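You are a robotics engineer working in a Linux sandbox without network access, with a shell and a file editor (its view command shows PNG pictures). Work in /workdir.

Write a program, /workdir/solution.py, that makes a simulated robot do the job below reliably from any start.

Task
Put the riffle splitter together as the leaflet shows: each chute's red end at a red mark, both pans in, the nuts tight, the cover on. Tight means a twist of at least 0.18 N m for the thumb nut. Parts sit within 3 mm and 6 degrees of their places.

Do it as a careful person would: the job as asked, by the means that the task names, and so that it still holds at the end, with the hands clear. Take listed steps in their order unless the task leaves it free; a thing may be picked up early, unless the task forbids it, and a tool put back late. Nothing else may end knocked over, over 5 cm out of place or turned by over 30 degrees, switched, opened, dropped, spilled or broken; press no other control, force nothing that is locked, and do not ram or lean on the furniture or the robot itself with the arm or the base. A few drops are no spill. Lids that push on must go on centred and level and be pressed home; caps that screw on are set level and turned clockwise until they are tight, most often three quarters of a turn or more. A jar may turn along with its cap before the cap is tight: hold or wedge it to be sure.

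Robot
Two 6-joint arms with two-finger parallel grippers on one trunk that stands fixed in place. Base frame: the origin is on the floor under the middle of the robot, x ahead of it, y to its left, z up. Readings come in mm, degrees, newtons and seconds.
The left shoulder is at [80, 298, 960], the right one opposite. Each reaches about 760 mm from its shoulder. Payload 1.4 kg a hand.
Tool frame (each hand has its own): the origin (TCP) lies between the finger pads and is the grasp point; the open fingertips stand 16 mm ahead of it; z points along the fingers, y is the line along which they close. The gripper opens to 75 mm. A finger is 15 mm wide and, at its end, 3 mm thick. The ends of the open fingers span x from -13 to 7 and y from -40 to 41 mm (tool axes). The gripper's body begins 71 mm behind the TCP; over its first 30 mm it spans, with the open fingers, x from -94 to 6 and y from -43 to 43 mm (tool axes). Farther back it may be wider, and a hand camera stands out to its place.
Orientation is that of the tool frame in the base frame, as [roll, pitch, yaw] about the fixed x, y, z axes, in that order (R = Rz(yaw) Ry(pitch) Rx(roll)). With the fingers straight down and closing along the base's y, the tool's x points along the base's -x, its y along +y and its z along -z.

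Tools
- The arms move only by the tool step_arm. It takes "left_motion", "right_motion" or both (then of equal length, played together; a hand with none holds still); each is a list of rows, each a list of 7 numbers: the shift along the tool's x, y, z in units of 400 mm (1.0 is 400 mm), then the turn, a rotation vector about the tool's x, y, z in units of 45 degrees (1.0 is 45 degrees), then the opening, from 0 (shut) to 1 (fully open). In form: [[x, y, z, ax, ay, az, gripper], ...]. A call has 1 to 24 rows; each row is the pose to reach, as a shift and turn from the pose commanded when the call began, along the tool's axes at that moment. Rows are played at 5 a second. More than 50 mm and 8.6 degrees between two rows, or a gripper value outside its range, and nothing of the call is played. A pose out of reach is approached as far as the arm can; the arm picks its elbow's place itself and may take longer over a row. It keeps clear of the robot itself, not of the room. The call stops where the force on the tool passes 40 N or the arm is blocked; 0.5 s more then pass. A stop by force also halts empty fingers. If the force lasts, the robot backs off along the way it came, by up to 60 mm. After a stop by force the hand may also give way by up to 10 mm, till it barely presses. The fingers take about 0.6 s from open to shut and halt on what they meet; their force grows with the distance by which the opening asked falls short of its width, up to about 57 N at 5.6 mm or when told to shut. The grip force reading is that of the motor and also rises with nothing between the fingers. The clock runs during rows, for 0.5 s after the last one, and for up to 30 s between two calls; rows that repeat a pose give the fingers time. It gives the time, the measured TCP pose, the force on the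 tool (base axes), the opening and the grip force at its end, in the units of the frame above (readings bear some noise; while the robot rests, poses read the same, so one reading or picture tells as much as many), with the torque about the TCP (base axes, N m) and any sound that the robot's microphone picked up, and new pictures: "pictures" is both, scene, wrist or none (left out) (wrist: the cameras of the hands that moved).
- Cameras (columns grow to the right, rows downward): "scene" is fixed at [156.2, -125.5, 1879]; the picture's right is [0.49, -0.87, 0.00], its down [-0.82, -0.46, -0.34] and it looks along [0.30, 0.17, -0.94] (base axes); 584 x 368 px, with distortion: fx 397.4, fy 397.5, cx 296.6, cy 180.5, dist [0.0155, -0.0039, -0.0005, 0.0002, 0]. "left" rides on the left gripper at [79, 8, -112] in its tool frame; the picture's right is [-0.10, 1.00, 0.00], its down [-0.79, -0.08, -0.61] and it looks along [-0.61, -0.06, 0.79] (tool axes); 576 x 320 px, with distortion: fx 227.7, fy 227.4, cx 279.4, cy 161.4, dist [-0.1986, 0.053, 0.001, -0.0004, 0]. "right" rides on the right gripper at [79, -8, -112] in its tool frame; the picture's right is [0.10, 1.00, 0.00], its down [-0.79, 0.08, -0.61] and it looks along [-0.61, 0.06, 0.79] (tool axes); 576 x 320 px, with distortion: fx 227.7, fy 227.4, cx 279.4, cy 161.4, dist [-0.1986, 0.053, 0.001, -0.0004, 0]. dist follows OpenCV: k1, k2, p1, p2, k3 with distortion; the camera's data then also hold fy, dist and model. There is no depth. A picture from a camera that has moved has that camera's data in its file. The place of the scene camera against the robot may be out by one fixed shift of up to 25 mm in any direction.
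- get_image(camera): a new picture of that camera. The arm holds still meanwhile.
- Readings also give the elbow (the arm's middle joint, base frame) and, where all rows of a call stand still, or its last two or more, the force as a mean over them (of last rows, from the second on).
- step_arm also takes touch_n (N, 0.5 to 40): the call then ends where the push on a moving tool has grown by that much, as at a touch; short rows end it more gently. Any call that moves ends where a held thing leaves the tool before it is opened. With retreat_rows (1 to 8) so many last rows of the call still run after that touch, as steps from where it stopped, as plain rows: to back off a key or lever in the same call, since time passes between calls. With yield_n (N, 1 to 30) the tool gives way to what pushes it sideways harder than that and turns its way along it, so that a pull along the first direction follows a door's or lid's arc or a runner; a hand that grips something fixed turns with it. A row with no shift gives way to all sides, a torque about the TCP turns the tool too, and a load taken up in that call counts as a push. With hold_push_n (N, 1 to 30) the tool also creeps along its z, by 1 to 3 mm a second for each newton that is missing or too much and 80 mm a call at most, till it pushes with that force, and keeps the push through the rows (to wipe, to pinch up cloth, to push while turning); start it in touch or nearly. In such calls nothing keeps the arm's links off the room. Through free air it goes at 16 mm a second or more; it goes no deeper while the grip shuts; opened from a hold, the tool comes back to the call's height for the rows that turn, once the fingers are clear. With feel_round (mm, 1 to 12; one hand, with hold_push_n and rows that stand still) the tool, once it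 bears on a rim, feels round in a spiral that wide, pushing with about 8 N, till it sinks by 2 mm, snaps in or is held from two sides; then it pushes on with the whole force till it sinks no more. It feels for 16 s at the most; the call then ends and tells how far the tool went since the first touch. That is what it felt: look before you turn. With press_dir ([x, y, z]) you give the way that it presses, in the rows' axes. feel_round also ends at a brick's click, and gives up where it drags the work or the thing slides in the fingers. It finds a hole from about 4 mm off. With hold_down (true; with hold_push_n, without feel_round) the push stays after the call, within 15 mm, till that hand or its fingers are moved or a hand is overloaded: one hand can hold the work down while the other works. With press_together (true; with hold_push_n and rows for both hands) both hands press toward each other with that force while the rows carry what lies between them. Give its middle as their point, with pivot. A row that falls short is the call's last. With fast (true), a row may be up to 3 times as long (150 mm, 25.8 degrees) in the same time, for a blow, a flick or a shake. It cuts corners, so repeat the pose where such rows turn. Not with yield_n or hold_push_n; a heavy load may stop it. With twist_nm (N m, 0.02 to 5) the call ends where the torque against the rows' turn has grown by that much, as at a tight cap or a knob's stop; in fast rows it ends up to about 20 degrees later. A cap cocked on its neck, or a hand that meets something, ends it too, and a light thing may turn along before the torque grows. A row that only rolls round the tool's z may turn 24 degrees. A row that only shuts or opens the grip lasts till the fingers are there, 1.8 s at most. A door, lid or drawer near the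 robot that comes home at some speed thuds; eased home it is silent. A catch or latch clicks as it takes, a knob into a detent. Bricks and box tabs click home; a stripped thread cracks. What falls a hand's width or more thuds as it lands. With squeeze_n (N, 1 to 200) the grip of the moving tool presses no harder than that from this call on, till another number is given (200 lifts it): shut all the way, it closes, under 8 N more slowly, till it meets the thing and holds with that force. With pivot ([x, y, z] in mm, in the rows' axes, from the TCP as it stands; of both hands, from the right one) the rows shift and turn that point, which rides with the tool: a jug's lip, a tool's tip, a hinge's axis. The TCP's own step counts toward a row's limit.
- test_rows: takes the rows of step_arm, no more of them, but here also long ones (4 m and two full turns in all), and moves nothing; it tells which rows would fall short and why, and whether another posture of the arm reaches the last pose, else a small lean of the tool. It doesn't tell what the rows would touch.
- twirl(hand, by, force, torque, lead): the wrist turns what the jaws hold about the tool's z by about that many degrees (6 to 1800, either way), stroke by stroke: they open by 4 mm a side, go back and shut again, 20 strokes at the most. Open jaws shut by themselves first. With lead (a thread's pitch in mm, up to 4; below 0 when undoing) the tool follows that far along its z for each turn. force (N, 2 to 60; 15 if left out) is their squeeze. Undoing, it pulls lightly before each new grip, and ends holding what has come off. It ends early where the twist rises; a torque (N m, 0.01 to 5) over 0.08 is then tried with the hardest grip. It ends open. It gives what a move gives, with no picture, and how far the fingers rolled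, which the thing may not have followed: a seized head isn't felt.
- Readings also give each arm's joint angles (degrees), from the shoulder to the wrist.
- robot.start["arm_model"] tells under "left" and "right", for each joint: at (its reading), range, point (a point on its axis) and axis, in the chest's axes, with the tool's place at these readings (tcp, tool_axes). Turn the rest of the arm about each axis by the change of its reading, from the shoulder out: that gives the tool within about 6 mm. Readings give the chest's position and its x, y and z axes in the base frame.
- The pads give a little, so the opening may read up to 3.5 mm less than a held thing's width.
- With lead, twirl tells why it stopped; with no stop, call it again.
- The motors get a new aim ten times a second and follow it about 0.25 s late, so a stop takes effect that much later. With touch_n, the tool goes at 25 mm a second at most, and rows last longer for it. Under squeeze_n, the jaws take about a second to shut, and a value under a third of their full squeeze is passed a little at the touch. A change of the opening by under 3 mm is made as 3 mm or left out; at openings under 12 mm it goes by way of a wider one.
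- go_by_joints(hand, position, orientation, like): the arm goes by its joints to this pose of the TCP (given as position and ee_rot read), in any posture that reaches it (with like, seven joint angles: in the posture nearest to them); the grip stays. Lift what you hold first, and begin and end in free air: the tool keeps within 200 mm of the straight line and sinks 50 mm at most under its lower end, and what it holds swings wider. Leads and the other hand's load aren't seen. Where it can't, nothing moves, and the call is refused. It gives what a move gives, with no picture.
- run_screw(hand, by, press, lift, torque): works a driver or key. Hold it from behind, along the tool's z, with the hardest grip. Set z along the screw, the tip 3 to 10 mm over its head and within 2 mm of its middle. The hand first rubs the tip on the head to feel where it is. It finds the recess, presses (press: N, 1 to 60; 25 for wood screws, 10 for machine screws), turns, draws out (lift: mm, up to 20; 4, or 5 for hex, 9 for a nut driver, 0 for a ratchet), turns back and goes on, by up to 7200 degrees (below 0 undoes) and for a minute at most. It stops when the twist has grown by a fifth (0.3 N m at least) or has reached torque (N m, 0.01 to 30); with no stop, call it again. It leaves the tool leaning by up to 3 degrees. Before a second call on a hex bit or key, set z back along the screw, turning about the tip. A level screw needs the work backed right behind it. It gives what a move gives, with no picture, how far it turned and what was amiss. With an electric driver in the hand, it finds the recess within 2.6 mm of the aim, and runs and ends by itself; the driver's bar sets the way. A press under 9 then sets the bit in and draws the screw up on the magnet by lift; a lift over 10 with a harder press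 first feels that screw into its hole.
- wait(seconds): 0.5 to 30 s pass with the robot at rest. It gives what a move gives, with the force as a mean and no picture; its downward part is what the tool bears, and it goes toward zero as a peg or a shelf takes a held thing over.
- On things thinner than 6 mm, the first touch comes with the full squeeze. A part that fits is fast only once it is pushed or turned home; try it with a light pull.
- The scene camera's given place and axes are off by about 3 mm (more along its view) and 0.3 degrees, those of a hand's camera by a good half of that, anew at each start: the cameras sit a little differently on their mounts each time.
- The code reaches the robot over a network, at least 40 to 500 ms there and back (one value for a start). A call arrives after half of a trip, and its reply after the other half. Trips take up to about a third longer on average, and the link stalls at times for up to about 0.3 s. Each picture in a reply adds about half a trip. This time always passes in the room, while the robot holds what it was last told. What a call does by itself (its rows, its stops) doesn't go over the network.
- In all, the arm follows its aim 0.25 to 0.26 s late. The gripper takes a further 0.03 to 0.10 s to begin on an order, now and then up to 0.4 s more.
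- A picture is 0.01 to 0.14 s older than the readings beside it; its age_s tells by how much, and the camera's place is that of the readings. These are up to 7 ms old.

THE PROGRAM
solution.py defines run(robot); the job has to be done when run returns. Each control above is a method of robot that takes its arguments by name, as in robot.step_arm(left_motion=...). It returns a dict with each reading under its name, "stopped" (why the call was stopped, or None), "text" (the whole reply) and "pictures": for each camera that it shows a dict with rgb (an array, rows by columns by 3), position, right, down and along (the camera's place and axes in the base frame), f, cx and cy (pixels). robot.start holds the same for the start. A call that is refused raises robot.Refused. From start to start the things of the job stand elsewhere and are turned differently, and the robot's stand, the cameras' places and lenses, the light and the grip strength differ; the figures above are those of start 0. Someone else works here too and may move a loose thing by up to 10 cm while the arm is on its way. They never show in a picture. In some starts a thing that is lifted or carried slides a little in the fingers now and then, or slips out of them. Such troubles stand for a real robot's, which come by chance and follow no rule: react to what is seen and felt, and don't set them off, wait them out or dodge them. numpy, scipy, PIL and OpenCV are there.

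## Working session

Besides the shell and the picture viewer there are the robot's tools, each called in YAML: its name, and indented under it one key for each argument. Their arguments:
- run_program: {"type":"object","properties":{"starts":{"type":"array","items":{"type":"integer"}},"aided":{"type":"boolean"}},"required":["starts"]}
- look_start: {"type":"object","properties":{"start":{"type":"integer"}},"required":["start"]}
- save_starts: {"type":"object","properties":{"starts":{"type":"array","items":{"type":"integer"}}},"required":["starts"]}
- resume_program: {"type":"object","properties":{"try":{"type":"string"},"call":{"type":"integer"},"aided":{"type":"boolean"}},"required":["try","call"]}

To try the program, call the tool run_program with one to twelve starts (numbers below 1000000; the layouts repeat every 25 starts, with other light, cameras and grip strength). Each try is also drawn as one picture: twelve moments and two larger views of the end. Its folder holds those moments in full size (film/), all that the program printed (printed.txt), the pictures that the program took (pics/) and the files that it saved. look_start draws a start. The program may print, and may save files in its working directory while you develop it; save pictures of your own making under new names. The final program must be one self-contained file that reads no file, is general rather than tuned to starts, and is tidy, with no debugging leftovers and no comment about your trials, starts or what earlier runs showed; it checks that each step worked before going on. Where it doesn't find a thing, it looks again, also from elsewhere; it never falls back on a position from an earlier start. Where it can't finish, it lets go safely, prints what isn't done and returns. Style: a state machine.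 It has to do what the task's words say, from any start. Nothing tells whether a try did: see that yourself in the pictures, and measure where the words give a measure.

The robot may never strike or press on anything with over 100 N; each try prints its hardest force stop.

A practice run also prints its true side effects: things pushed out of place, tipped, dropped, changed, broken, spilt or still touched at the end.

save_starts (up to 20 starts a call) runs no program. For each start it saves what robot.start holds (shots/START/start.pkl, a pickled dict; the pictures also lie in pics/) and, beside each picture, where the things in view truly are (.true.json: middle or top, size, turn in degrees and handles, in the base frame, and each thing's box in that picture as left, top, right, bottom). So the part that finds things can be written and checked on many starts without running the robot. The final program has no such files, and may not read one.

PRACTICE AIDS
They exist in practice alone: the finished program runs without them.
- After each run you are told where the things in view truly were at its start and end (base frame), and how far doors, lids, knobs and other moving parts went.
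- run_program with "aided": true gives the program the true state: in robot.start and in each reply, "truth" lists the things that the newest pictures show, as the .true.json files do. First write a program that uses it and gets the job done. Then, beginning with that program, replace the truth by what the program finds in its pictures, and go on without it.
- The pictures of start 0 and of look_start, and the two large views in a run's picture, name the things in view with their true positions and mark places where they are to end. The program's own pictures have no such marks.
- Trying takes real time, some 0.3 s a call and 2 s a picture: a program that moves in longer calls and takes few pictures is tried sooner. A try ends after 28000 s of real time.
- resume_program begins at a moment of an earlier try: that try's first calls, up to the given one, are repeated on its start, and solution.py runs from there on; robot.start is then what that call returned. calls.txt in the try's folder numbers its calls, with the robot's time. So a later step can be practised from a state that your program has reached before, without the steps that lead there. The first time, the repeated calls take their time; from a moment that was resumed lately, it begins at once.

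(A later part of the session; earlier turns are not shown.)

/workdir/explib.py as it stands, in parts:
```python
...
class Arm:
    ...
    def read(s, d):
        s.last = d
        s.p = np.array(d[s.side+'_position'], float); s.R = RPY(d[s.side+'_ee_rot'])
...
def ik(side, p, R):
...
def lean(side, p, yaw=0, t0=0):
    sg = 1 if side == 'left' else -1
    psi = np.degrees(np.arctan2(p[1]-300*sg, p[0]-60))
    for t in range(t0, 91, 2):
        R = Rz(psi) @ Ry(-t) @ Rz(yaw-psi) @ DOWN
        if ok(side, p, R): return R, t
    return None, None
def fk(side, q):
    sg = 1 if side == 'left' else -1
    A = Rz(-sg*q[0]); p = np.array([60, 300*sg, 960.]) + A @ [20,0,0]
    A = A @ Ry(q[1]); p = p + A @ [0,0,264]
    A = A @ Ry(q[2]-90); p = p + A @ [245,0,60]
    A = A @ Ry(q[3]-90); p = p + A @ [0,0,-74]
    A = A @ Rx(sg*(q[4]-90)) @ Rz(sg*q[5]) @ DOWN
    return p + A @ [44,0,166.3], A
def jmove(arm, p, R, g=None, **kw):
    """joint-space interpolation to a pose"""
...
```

View /workdir/tmp/a.png

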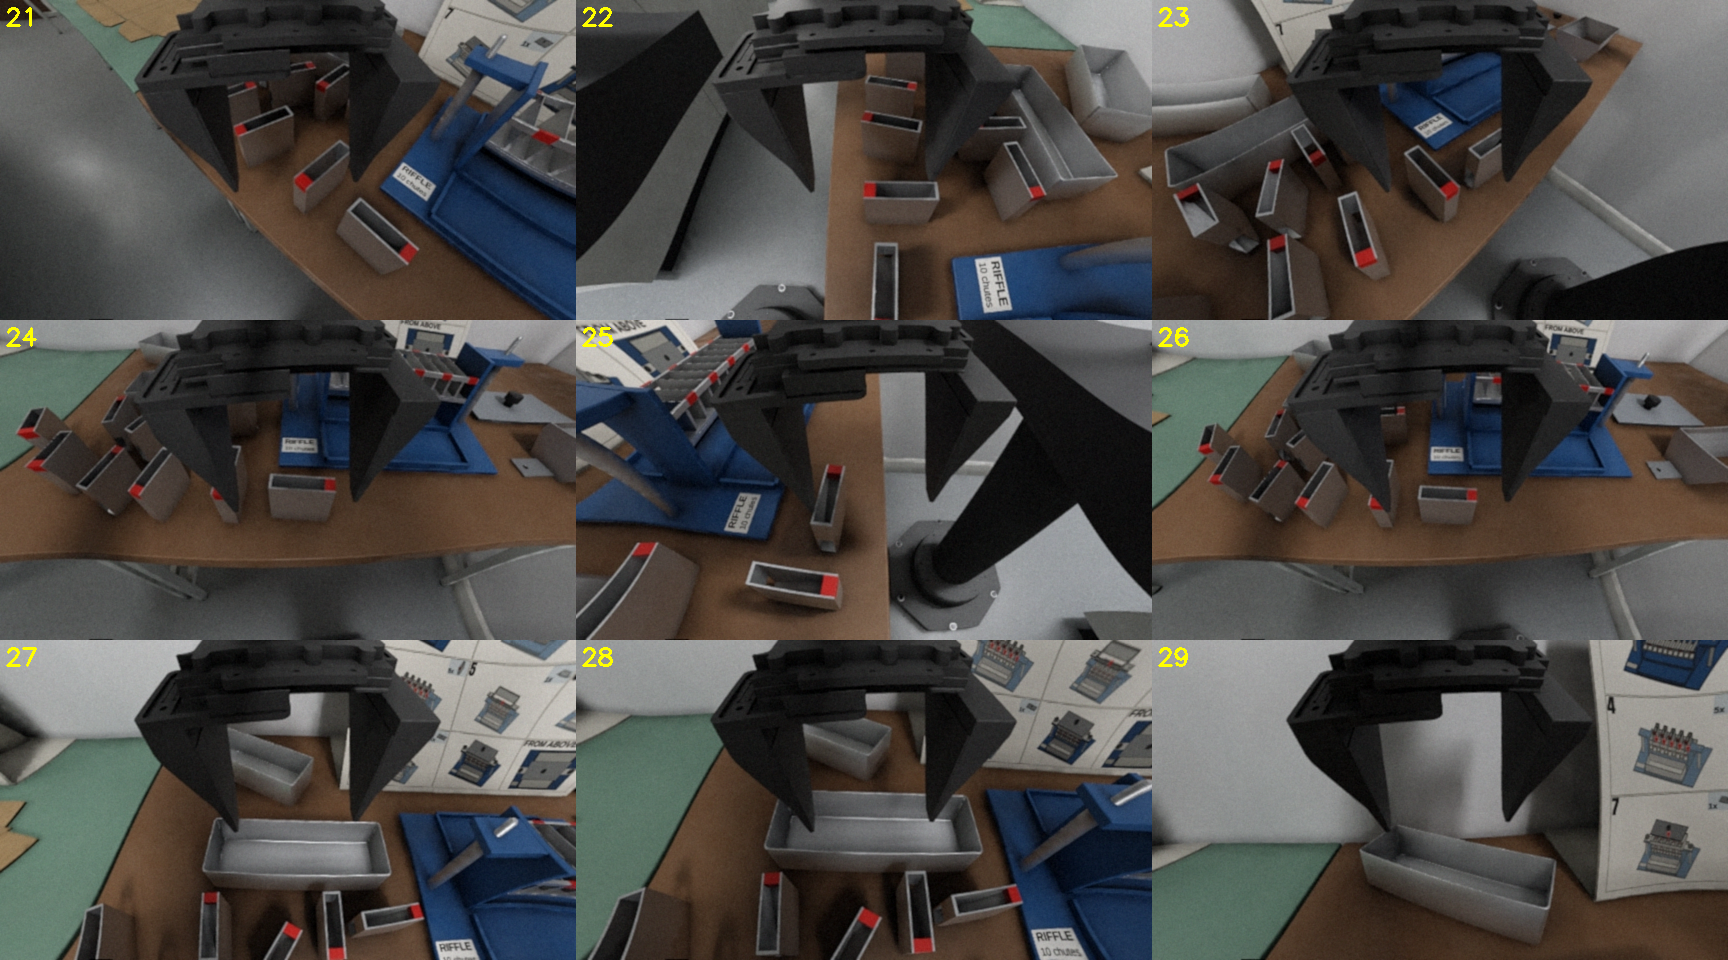

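View /workdir/tmp/b.png

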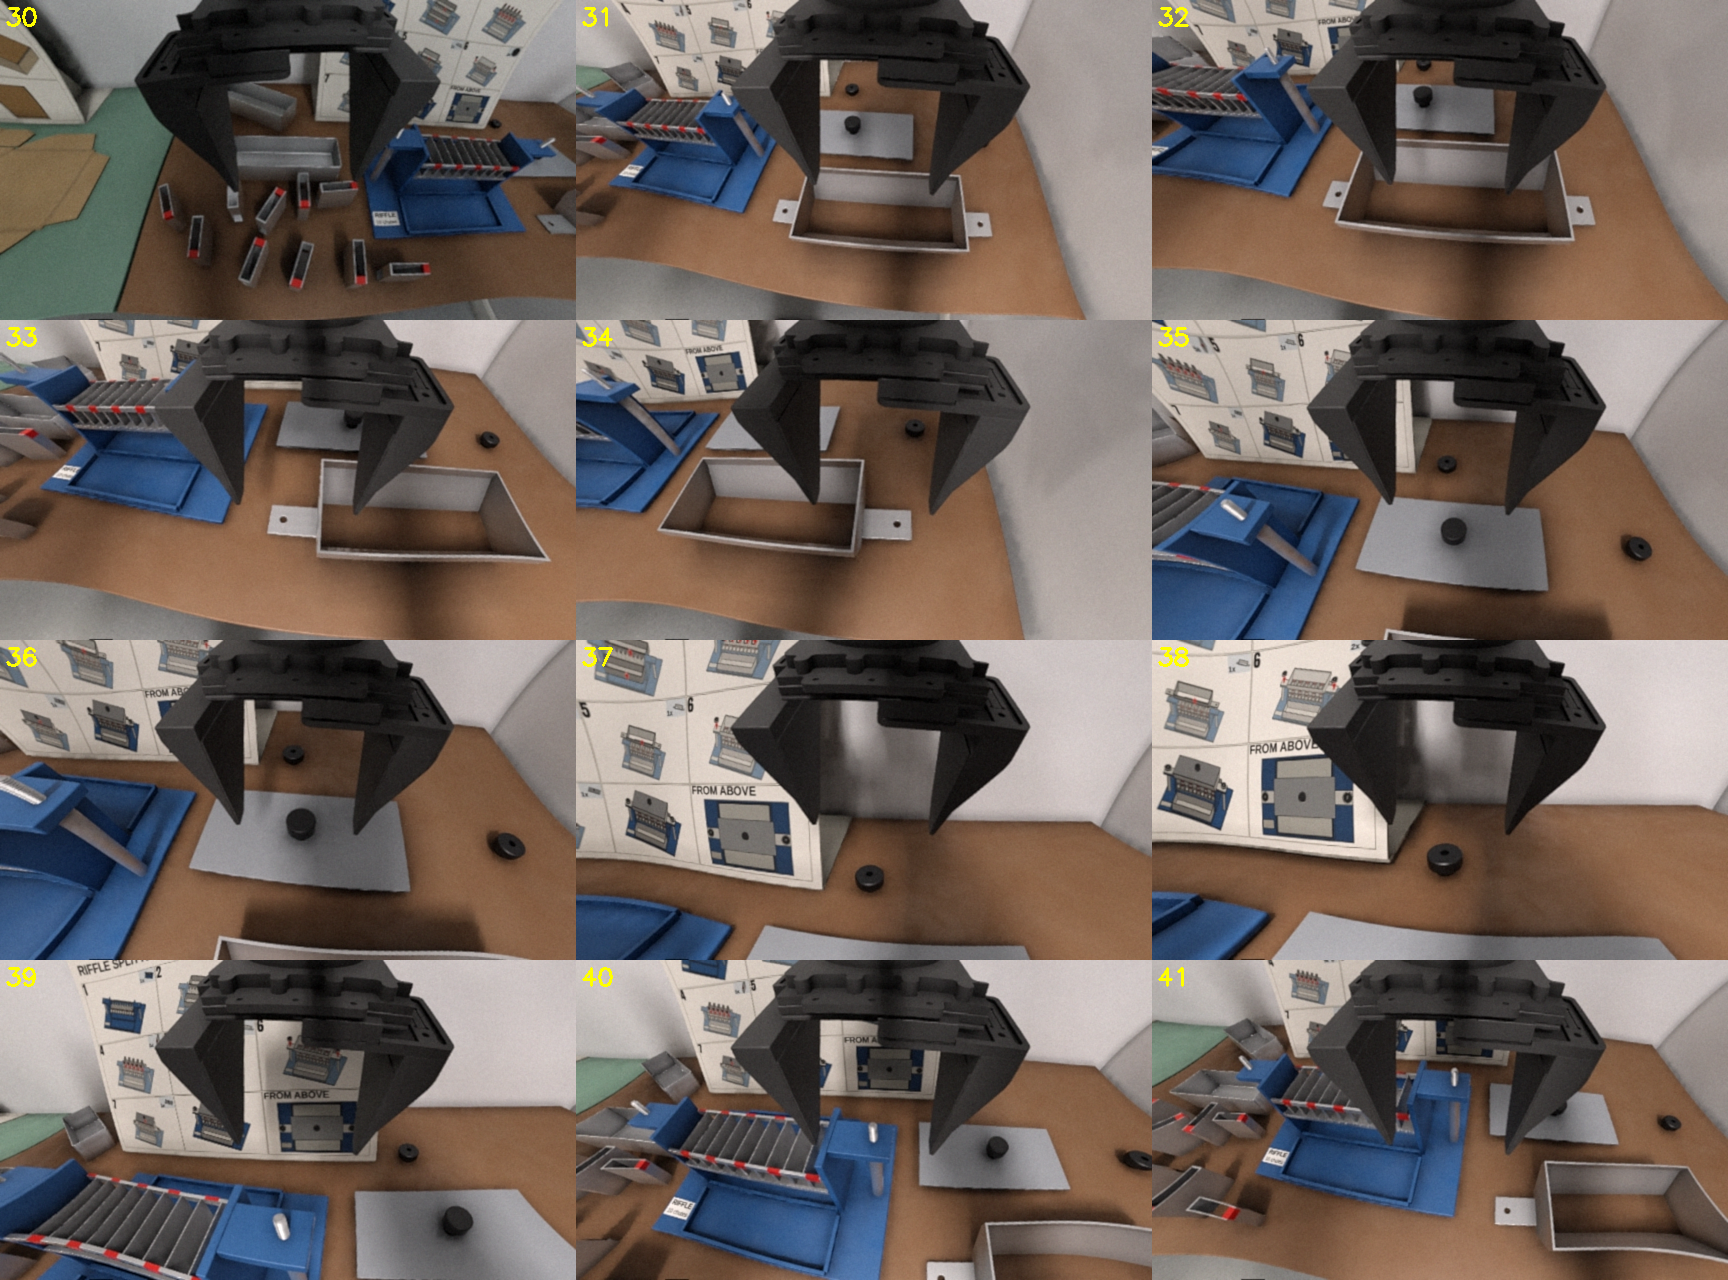

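View /workdir/tmp/c.png

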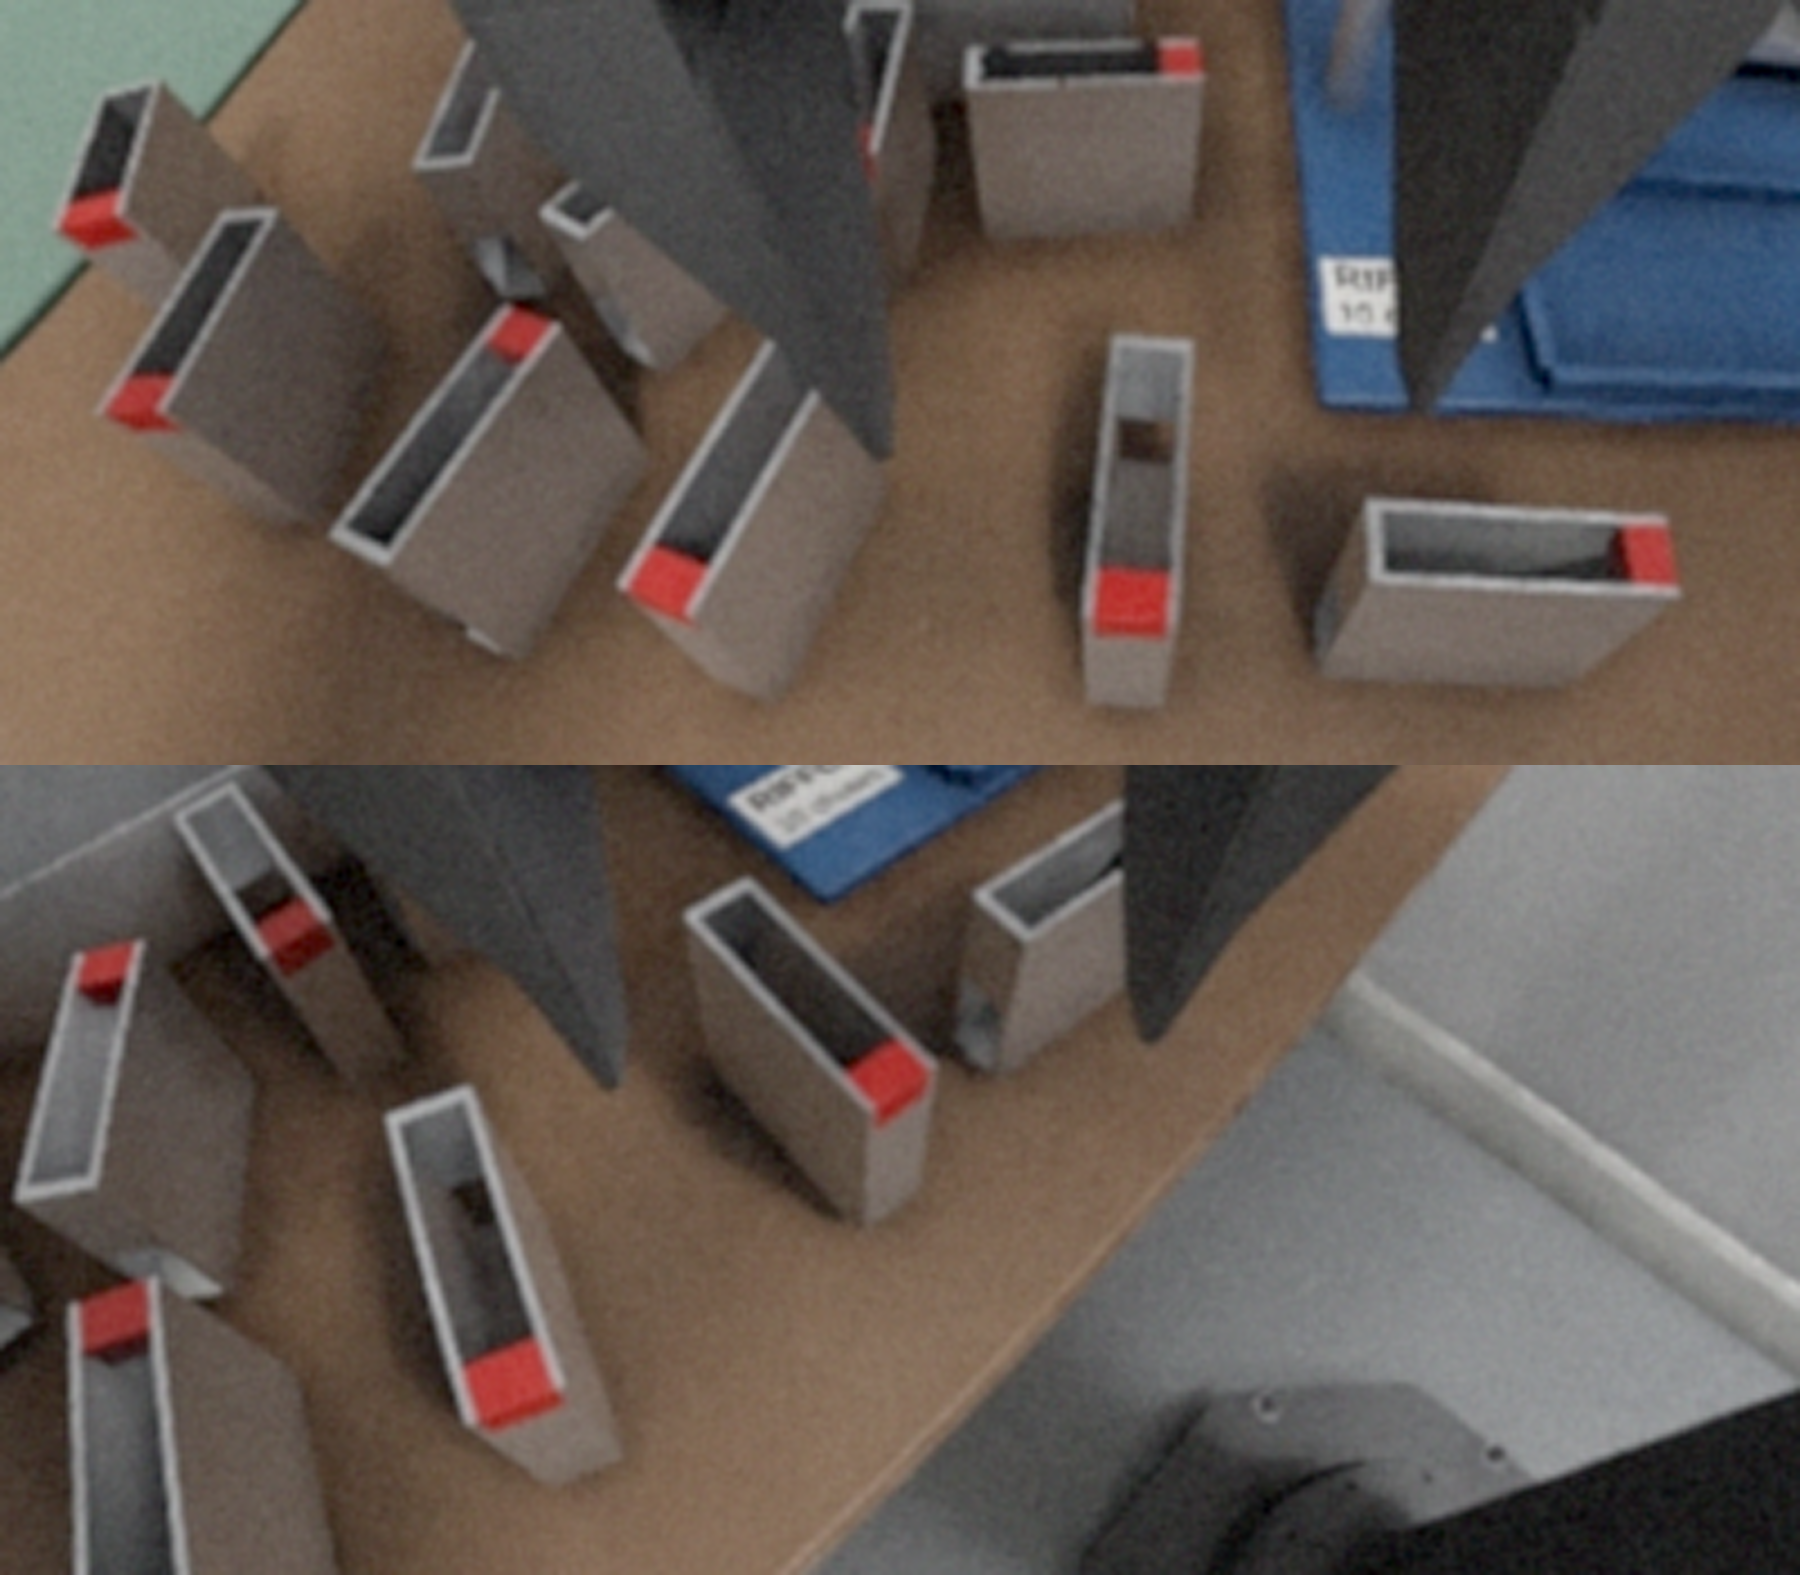

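```bash
cd /workdir; cat >> explib.py <<'EOF'

def qread(rep, side):
    q = np.array(rep[side+'_joint angles'], float); return q[[0,1,3,4,5,6]]
def jac(side, q):
    p0, R0 = fk(side, q); J = np.zeros((6,6))
    for i in range(6):
        qq = q.copy(); qq[i] += 1e-3; p, R = fk(side, qq)
        J[:3,i] = (p-p0)/1e-3; J[3:,i] = Rot.from_matrix(R@R0.T).as_rotvec(degrees=True)/1e-3
    return J     # mm/deg, deg/deg
def torque(rep, side):
    J = jac(side, qread(rep, side))
    return J[:3].T @ np.array(rep[side+'_contact_force'])*57.2958/1000 + J[3:].T @ np.array(rep[side+'_moment'])
def qrows(arm, Q, g=None, **kw):
    g = arm.g if g is None else g
    P = [fk(arm.side, q) for q in Q]
    rows = [[*map(float, arm.cR.T@(a-arm.cp)/400), *map(float, Rot.from_matrix(arm.cR.T@b).as_rotvec(degrees=True)/45), g] for a, b in P]
    rep = arm.r.step_arm(**{arm.side+'_motion': rows}, **kw)
    arm.cp, arm.cR = P[-1]; arm.g = g; arm.read(rep)
    for key in rep:
        if 'reach' in key: print(key, rep[key])
    if rep['stopped']: print('STOP', rep['stopped'])
    return rep
EOF
cat > solution.py <<'EOF'
import sys, os
sys.path.insert(0, '/workdir')
from explib import *
np.set_printoptions(precision=2, suppress=True, linewidth=200)
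def run(robot):
    L = Arm(robot, 'left'); log = []
    def rec(tag, rep):
        qc = ik('left', L.cp, L.cR); q = ik('left', L.p, L.R); t = torque(rep, 'left')
        log.append((tag, qc, q, t, rep['clock'])); print(tag, rep['clock'], 'q', q, 'e', qc-q, 'tau', t)
    rep = robot.wait(seconds=0.5); L.read(rep); rec('start', rep)
    for p, t0 in (([500, 150, 930], 30), ([380, 250, 880], 10)):
        R, t = lean('left', p, 0, t0)
        rec('go', jmove(L, np.array(p, float), R))
        q0 = ik('left', L.cp, L.cR)
        for k in range(2): rep = robot.wait(seconds=1); L.read(rep); rec('wait', rep)
        s = np.array([1,1,-1,1,1,1.])
        for a in list(np.arange(0.25, 3.1, .25)) + list(np.arange(2.75, -3.1, -.25)) + list(np.arange(-2.5, 0.1, .5)):
            rec('ramp %.2f' % a, qrows(L, [q0 + s*a]))
        for a in (2, -2, 2, 2.2, 2.4, -1, 3, 0):
            rec('jump %.2f' % a, qrows(L, [q0 + s*a]*2))
        for amp in (2.0, 2.5):
            rec('dither', qrows(L, [q0 + s*amp*(-1)**k*(1-k/12) for k in range(13)]))
            rec('dither', qrows(L, [q0 - s*amp*(-1)**k*(1-k/12) for k in range(13)]))
    pickle.dump(log, open('log.pkl', 'wb'))
EOF
```

```text
(no output)
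```

run_program:
  starts: [0,1,2]

```text
start 0: the program ran to its end; ended at 123 s after 115 calls; force stops 0; side effects: none; picture: runs/006_start0/film.png
truly, at the start (base frame, mm): splitter frame middle [513.0, 34.0, 805.0], turned -92.0 degrees; chute middle [364.0, 160.0, 765.0], turned 175.0 degrees; chute middle [380.0, 222.0, 765.0], turned 85.0 degrees; chute middle [379.0, 289.0, 765.0], turned 72.0 degrees; chute middle [384.0, 345.0, 765.0], turned -109.0 degrees; chute middle [411.0, 417.0, 765.0], turned 94.0 degrees; chute middle [481.0, 234.0, 765.0], turned -176.0 degrees; chute middle [478.0, 283.0, 765.0], turned 90.0 degrees; chute middle [454.0, 326.0, 765.0], turned -119.0 degrees; chute middle [475.0, 378.0, 765.0], turned -83.0 degrees; chute middle [457.0, 470.0, 765.0], turned 115.0 degrees; catch pan middle [551.0, 309.0, 761.0], turned -91.0 degrees; catch pan middle [698.0, 376.0, 761.0], turned -119.0 degrees; hopper middle [422.0, -292.0, 763.0], turned 91.0 degrees; dust cover middle [564.0, -236.0, 756.0], turned -91.0 degrees; thumb nut middle [672.0, -215.0, 748.0], turned 116.0 degrees
truly, at the end (base frame, mm): splitter frame middle [513.0, 34.0, 805.0], turned -92.0 degrees; chute middle [364.0, 160.0, 765.0], turned 175.0 degrees; chute middle [380.0, 222.0, 765.0], turned 85.0 degrees; chute middle [379.0, 289.0, 765.0], turned 72.0 degrees; chute middle [384.0, 345.0, 765.0], turned -109.0 degrees; chute middle [411.0, 417.0, 765.0], turned 94.0 degrees; chute middle [481.0, 234.0, 765.0], turned -176.0 degrees; chute middle [478.0, 283.0, 765.0], turned 90.0 degrees; chute middle [454.0, 326.0, 765.0], turned -119.0 degrees; chute middle [475.0, 378.0, 765.0], turned -83.0 degrees; chute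 middle [457.0, 470.0, 765.0], turned 115.0 degrees; catch pan middle [551.0, 309.0, 761.0], turned -91.0 degrees; catch pan middle [698.0, 376.0, 761.0], turned -119.0 degrees; hopper middle [422.0, -292.0, 763.0], turned 91.0 degrees; dust cover middle [564.0, -236.0, 756.0], turned -91.0 degrees; thumb nut middle [672.0, -215.0, 748.0], turned 116.0 degrees
0.29 -0.26  0.02  0.04] tau [ 0.06 -0.07 -0.83 -0.66 -0.05  0.08]
ramp -2.00 98.1 q [  5.32  13.41 111.68  43.01  87.4    5.32] e [ 0.41 -0.13 -0.19  0.21  0.4   0.43] tau [-0.57  0.   -0.71 -0.61  0.28 -0.12]
ramp -1.50 99.0 q [  5.73  13.47 111.7   43.15  87.61   5.43] e [ 0.5   0.31 -0.7   0.57  0.69  0.82] tau [-0.04  0.75  1.53  0.82 -0.01 -0.09]
ramp -1.00 100.0 q [  6.35  13.59 111.4   43.65  88.24   6.23] e [ 0.38  0.69 -0.9   0.57  0.56  0.51] tau [-0.35  0.92  2.5   1.55  0.22 -0.15]
ramp -0.50 100.8 q [  6.96  13.98 110.66  44.36  88.86   6.54] e [ 0.27  0.8  -0.66  0.36  0.44  0.71] tau [ 0.13  0.73  2.13  1.35 -0.03 -0.08]
ramp 0.00 101.6 q [  7.13  14.45 110.22  44.84  89.05   6.82] e [ 0.6   0.83 -0.72  0.38  0.75  0.93] tau [-0.32  0.76  2.09  1.31  0.18 -0.15]
jump 2.00 102.6 q [  9.39  16.29 108.56  46.52  91.16   8.89] e [ 0.34  0.99 -1.07  0.71  0.64  0.86] tau [-0.16  0.65  1.85  1.19  0.08 -0.11]
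jump -2.00 103.6 q [  5.72  14.4  110.65  44.13  88.48   6.21] e [ 0.01 -1.11  0.85 -0.9  -0.68 -0.47] tau [-0.18 -0.47 -1.86 -1.28  0.07  0.09]
jump 2.00 104.8 q [  9.67  16.44 108.25  46.61  91.3    9.06] e [ 0.06  0.85 -0.75  0.62  0.5   0.68] tau [-0.07  0.4   1.75  1.25  0.02 -0.1 ]
jump 2.20 105.8 q [  9.79  16.46 108.2   46.89  91.63   9.49] e [ 0.14  1.02 -0.91  0.53  0.37  0.46] tau [-0.25  0.77  2.08  1.28  0.11 -0.12]
jump 2.40 106.8 q [  9.8   16.89 107.79  47.38  91.66   9.61] e [ 0.33  0.79 -0.7   0.24  0.54  0.54] tau [-0.29  0.77  2.11  1.32  0.15 -0.16]
jump -1.00 107.8 q [  6.96  15.42 109.94  44.71  89.61   7.55] e [-0.23 -1.13  0.56 -0.49 -0.81 -0.8 ] tau [ 0.14 -0.39 -2.   -1.49 -0.08  0.12]
jump 3.00 108.8 q [ 10.6   17.23 107.71  47.32  92.17   9.9 ] e [ 0.13  1.05 -1.22  0.91  0.63  0.84] tau [-0.18  0.69  1.93  1.22  0.08 -0.16]
jump 0.00 109.8 q [  7.95  16.67 109.03  45.77  90.45   8.36] e [-0.22 -1.39  0.47 -0.55 -0.65 -0.61] tau [ 0.06 -0.49 -1.95 -1.35 -0.03  0.12]
dither 113.0 q [  7.65  15.93 109.63  45.05  89.98   7.74] e [ 0.08 -0.65 -0.13  0.17 -0.18  0.  ] tau [-0.04  0.04 -0.53 -0.53  0.05  0.04]
dither 116.2 q [  7.65  15.5  109.7   45.3   89.86   7.55] e [ 0.08 -0.22 -0.2  -0.07 -0.06  0.2 ] tau [ 0.07 -0.11 -0.39 -0.24 -0.04  0.02]
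dither 119.4 q [  7.78  15.51 109.69  45.41  89.98   7.78] e [-0.05 -0.23 -0.19 -0.19 -0.18 -0.03] tau [ 0.01 -0.16 -0.32 -0.21  0.02  0.02]
dither 122.7 q [  7.67  15.25 109.66  45.31  90.02   7.66] e [ 0.06  0.03 -0.16 -0.09 -0.22  0.09] tau [0.03 0.36 1.03 0.64 0.   0.03]

start 1: the program ran to its end; ended at 125 s after 115 calls; force stops 0; side effects: none; picture: runs/006_start1/film.png
truly, at the start (base frame, mm): splitter frame middle [500.0, -49.0, 805.0], turned 102.0 degrees; chute middle [387.0, 136.0, 765.0], turned -88.0 degrees; chute middle [381.0, 182.0, 765.0], turned 69.0 degrees; chute middle [397.0, 235.0, 765.0], turned 89.0 degrees; chute middle [371.0, 282.0, 765.0], turned -103.0 degrees; chute middle [407.0, 358.0, 765.0], turned -84.0 degrees; chute middle [520.0, 139.0, 765.0], turned -83.0 degrees; chute middle [601.0, 137.0, 765.0], turned 91.0 degrees; chute middle [472.0, 245.0, 765.0], turned -87.0 degrees; chute middle [482.0, 286.0, 765.0], turned -85.0 degrees; chute middle [512.0, 355.0, 765.0], turned 178.0 degrees; catch pan middle [580.0, 260.0, 761.0], turned -80.0 degrees; catch pan middle [689.0, 309.0, 761.0], turned 84.0 degrees; hopper middle [392.0, -404.0, 763.0], turned -90.0 degrees; dust cover middle [519.0, -450.0, 756.0], turned -82.0 degrees; thumb nut middle [573.0, -268.0, 748.0], turned -137.0 degrees
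truly, at the end (base frame, mm): splitter frame middle [500.0, -49.0, 805.0], turned 102.0 degrees; chute middle [387.0, 136.0, 765.0], turned -88.0 degrees; chute middle [381.0, 182.0, 765.0], turned 69.0 degrees; chute middle [397.0, 235.0, 765.0], turned 89.0 degrees; chute middle [371.0, 282.0, 765.0], turned -103.0 degrees; chute middle [407.0, 358.0, 765.0], turned -84.0 degrees; chute middle [520.0, 139.0, 765.0], turned -83.0 degrees; chute middle [601.0, 137.0, 765.0], turned 91.0 degrees; chute middle [472.0, 245.0, 765.0], turned -87.0 degrees; chute middle [482.0, 286.0, 765.0], turned -85.0 degrees; chute middle [512.0, 355.0, 765.0], turned 178.0 degrees; catch pan middle [580.0, 260.0, 761.0], turned -80.0 degrees; catch pan middle [689.0, 309.0, 761.0], turned 84.0 degrees; hopper middle [392.0, -404.0, 763.0], turned -90.0 degrees; dust cover middle [519.0, -450.0, 756.0], turned -82.0 degrees; thumb nut middle [573.0, -268.0, 748.0], turned -137.0 degrees
28 -0.03  0.21] tau [ 0.04 -0.42 -1.54 -1.04 -0.05  0.03]
ramp -2.00 100.8 q [  5.33  13.5  111.81  43.09  87.4    5.42] e [ 0.4  -0.22 -0.31  0.13  0.4   0.32] tau [-0.26  0.15  0.36  0.18  0.12 -0.1 ]
ramp -1.50 101.6 q [  5.82  13.47 111.79  43.17  87.73   5.61] e [ 0.41  0.31 -0.79  0.56  0.57  0.64] tau [-0.23  0.68  1.52  0.83  0.16 -0.17]
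ramp -1.00 102.4 q [  6.35  13.48 111.68  43.59  88.35   6.33] e [ 0.38  0.81 -1.19  0.63  0.45  0.42] tau [-0.39  0.48  2.01  1.41  0.23 -0.18]
ramp -0.50 103.2 q [  6.77  13.73 111.22  43.94  88.78   6.55] e [ 0.46  1.05 -1.22  0.79  0.52  0.69] tau [-0.16  0.84  2.39  1.53  0.11 -0.13]
ramp 0.00 104.1 q [  6.99  14.15 110.75  44.4   89.02   7.07] e [ 0.74  1.13 -1.26  0.83  0.78  0.68] tau [-0.49  1.01  2.27  1.28  0.26 -0.16]
jump 2.00 105.1 q [  9.17  16.19 108.78  46.4   91.07   8.97] e [ 0.56  1.09 -1.28  0.83  0.73  0.78] tau [-0.3   0.91  2.5   1.56  0.15 -0.17]
jump -2.00 106.1 q [  5.81  14.54 110.54  44.29  88.49   6.41] e [-0.08 -1.26  0.96 -1.06 -0.69 -0.66] tau [-0.08 -0.48 -1.93 -1.34  0.05  0.08]
jump 2.00 107.1 q [  9.33  16.35 108.52  46.49  91.05   8.83] e [ 0.4   0.93 -1.02  0.73  0.75  0.92] tau [-0.16  0.66  2.21  1.47  0.08 -0.14]
jump 2.20 108.1 q [  9.38  16.41 108.43  46.65  91.28   9.17] e [ 0.55  1.07 -1.14  0.77  0.72  0.77] tau [-0.49  0.7   2.05  1.36  0.25 -0.19]
jump 2.40 109.2 q [  9.49  16.58 108.26  46.83  91.74   9.68] e [ 0.64  1.1  -1.16  0.79  0.46  0.46] tau [-0.24  0.68  2.32  1.58  0.08 -0.12]
jump -1.00 110.2 q [  6.92  15.41 110.    44.74  89.48   7.41] e [-0.19 -1.13  0.5  -0.52 -0.68 -0.66] tau [ 0.47 -0.38 -1.74 -1.24 -0.25  0.16]
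jump 3.00 111.2 q [ 10.38  17.08 107.76  47.28  91.98   9.79] e [ 0.35  1.2  -1.27  0.94  0.82  0.96] tau [-0.08  0.58  2.27  1.58  0.05 -0.13]
jump 0.00 112.2 q [  7.86  16.39 108.94  46.02  90.27   8.36] e [-0.13 -1.11  0.56 -0.79 -0.47 -0.61] tau [ 0.4  -0.76 -2.27 -1.46 -0.22  0.14]
dither 115.5 q [  7.62  15.76 109.34  45.59  89.86   7.71] e [ 0.11 -0.48  0.16 -0.37 -0.06  0.03] tau [-0.04 -0.1  -0.42 -0.3   0.03 -0.02]
dither 118.7 q [  7.76  15.   110.12  45.17  89.92   7.75] e [-0.03  0.28 -0.62  0.05 -0.12  0.  ] tau [ 0.24  0.61  1.56  0.91 -0.09 -0.04]
dither 121.9 q [  7.57  15.42 109.71  45.08  89.92   7.66] e [ 0.16 -0.14 -0.21  0.15 -0.12  0.09] tau [ 0.28  0.05 -0.57 -0.53 -0.11  0.08]
dither 125.1 q [  7.55  15.   110.    45.1   89.93   7.64] e [ 0.18  0.28 -0.5   0.12 -0.13  0.11] tau [ 0.12  0.03  0.6   0.52 -0.03 -0.02]

start 2: the program ran to its end; ended at 134 s after 115 calls; force stops 0; side effects: none; picture: runs/006_start2/film.png
truly, at the start (base frame, mm): splitter frame middle [494.0, -76.0, 805.0], turned -81.0 degrees; chute middle [400.0, 132.0, 765.0], turned -88.0 degrees; chute middle [386.0, 168.0, 765.0], turned 93.0 degrees; chute middle [384.0, 257.0, 765.0], turned 49.0 degrees; chute middle [347.0, 341.0, 765.0], turned -130.0 degrees; chute middle [422.0, 418.0, 765.0], turned 127.0 degrees; chute middle [470.0, 135.0, 765.0], turned -101.0 degrees; chute middle [405.0, 207.0, 765.0], turned 80.0 degrees; chute middle [456.0, 289.0, 765.0], turned -68.0 degrees; chute middle [416.0, 346.0, 765.0], turned -75.0 degrees; chute middle [493.0, 366.0, 765.0], turned 4.0 degrees; catch pan middle [559.0, 249.0, 761.0], turned -90.0 degrees; catch pan middle [701.0, 272.0, 761.0], turned 106.0 degrees; hopper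 middle [404.0, -432.0, 763.0], turned -96.0 degrees; dust cover middle [554.0, -411.0, 756.0], turned -89.0 degrees; thumb nut middle [657.0, -338.0, 748.0], turned -28.0 degrees
truly, at the end (base frame, mm): splitter frame middle [494.0, -76.0, 805.0], turned -81.0 degrees; chute middle [400.0, 132.0, 765.0], turned -88.0 degrees; chute middle [386.0, 168.0, 765.0], turned 93.0 degrees; chute middle [384.0, 257.0, 765.0], turned 49.0 degrees; chute middle [347.0, 341.0, 765.0], turned -130.0 degrees; chute middle [422.0, 418.0, 765.0], turned 127.0 degrees; chute middle [470.0, 135.0, 765.0], turned -101.0 degrees; chute middle [405.0, 207.0, 765.0], turned 80.0 degrees; chute middle [456.0, 289.0, 765.0], turned -68.0 degrees; chute middle [416.0, 346.0, 765.0], turned -75.0 degrees; chute middle [493.0, 366.0, 765.0], turned 4.0 degrees; catch pan middle [559.0, 249.0, 761.0], turned -90.0 degrees; catch pan middle [701.0, 272.0, 761.0], turned 106.0 degrees; hopper middle [404.0, -432.0, 763.0], turned -96.0 degrees; dust cover middle [554.0, -411.0, 756.0], turned -89.0 degrees; thumb nut middle [657.0, -338.0, 748.0], turned -28.0 degrees
09 -0.37 -0.37] tau [ 0.33 -0.32 -1.79 -1.34 -0.18  0.16]
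ramp -2.00 108.5 q [  5.65  13.53 111.84  42.85  87.78   5.73] e [ 0.08 -0.25 -0.34  0.37  0.02  0.01] tau [ 0.12  0.21  0.37  0.16 -0.01 -0.02]
ramp -1.50 109.4 q [  5.82  13.53 111.87  42.92  87.89   5.81] e [ 0.4   0.25 -0.88  0.81  0.41  0.44] tau [-0.01  0.4   0.8   0.38 -0.03 -0.05]
ramp -1.00 110.3 q [  6.14  13.6  111.64  43.51  88.05   5.84] e [ 0.59  0.69 -1.14  0.71  0.75  0.91] tau [-0.37  0.59  1.81  1.13  0.2  -0.1 ]
ramp -0.50 111.2 q [  6.71  13.61 111.08  44.1   88.74   6.29] e [ 0.52  1.17 -1.08  0.62  0.56  0.95] tau [-0.35  0.64  2.28  1.55  0.17 -0.18]
ramp 0.00 112.1 q [  7.07  14.2  110.69  44.51  88.95   6.76] e [ 0.66  1.08 -1.19  0.71  0.85  0.99] tau [-0.36  0.63  2.02  1.32  0.19 -0.14]
jump 2.00 113.2 q [  9.44  16.2  108.87  46.23  91.36   8.84] e [ 0.29  1.08 -1.37  0.99  0.44  0.91] tau [-0.18  0.58  2.    1.36  0.09 -0.15]
jump -2.00 114.3 q [  5.9   14.22 111.34  43.4   88.59   6.68] e [-0.18 -0.94  0.16 -0.18 -0.79 -0.94] tau [ 0.17 -0.51 -1.9  -1.32 -0.1   0.14]
jump 2.00 115.4 q [  9.7   16.4  108.44  46.35  91.3    8.99] e [ 0.03  0.88 -0.94  0.87  0.5   0.75] tau [ 0.23  0.67  1.83  1.13 -0.08 -0.09]
jump 2.20 116.5 q [  9.67  16.45 108.52  46.43  91.38   9.06] e [ 0.26  1.03 -1.22  0.99  0.62  0.88] tau [-0.05  0.61  2.08  1.42  0.03 -0.15]
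jump 2.40 117.6 q [  9.71  16.71 108.1   47.11  91.41   9.12] e [ 0.41  0.97 -1.    0.52  0.79  1.02] tau [-0.13  0.81  2.26  1.42  0.06 -0.17]
jump -1.00 118.8 q [  6.98  15.48 109.51  45.19  89.69   7.47] e [-0.25 -1.2   0.99 -0.96 -0.89 -0.72] tau [-0.09 -0.5  -1.85 -1.26  0.06  0.09]
jump 3.00 119.9 q [ 10.48  17.01 107.46  47.47  92.09   9.68] e [ 0.25  1.28 -0.97  0.76  0.71  1.07] tau [ 0.23  0.63  2.16  1.49 -0.15 -0.1 ]
jump 0.00 121.0 q [  7.71  16.76 108.66  45.84  90.38   8.31] e [ 0.02 -1.48  0.83 -0.61 -0.58 -0.57] tau [-0.03 -0.5  -2.06 -1.45  0.08  0.08]
dither 124.3 q [  7.8   15.83 109.57  45.2   89.92   7.99] e [-0.07 -0.55 -0.07  0.03 -0.12 -0.25] tau [-0.12  0.12 -0.46 -0.53  0.09 -0.02]
dither 127.6 q [  7.77  15.28 110.01  45.21  89.89   7.77] e [-0.05 -0.   -0.51  0.02 -0.09 -0.02] tau [ 0.22  0.36  0.77  0.41 -0.11  0.02]
dither 130.9 q [  7.65  15.45 109.84  44.91  89.91   7.63] e [ 0.08 -0.17 -0.34  0.31 -0.11  0.11] tau [-0.26  0.07 -0.66 -0.63  0.12 -0.02]
dither 134.2 q [  7.77  14.96 110.01  45.04  89.94   7.65] e [-0.04  0.32 -0.51  0.19 -0.14  0.09] tau [ 0.25  0.45  1.35  0.9  -0.14  0.01]
```

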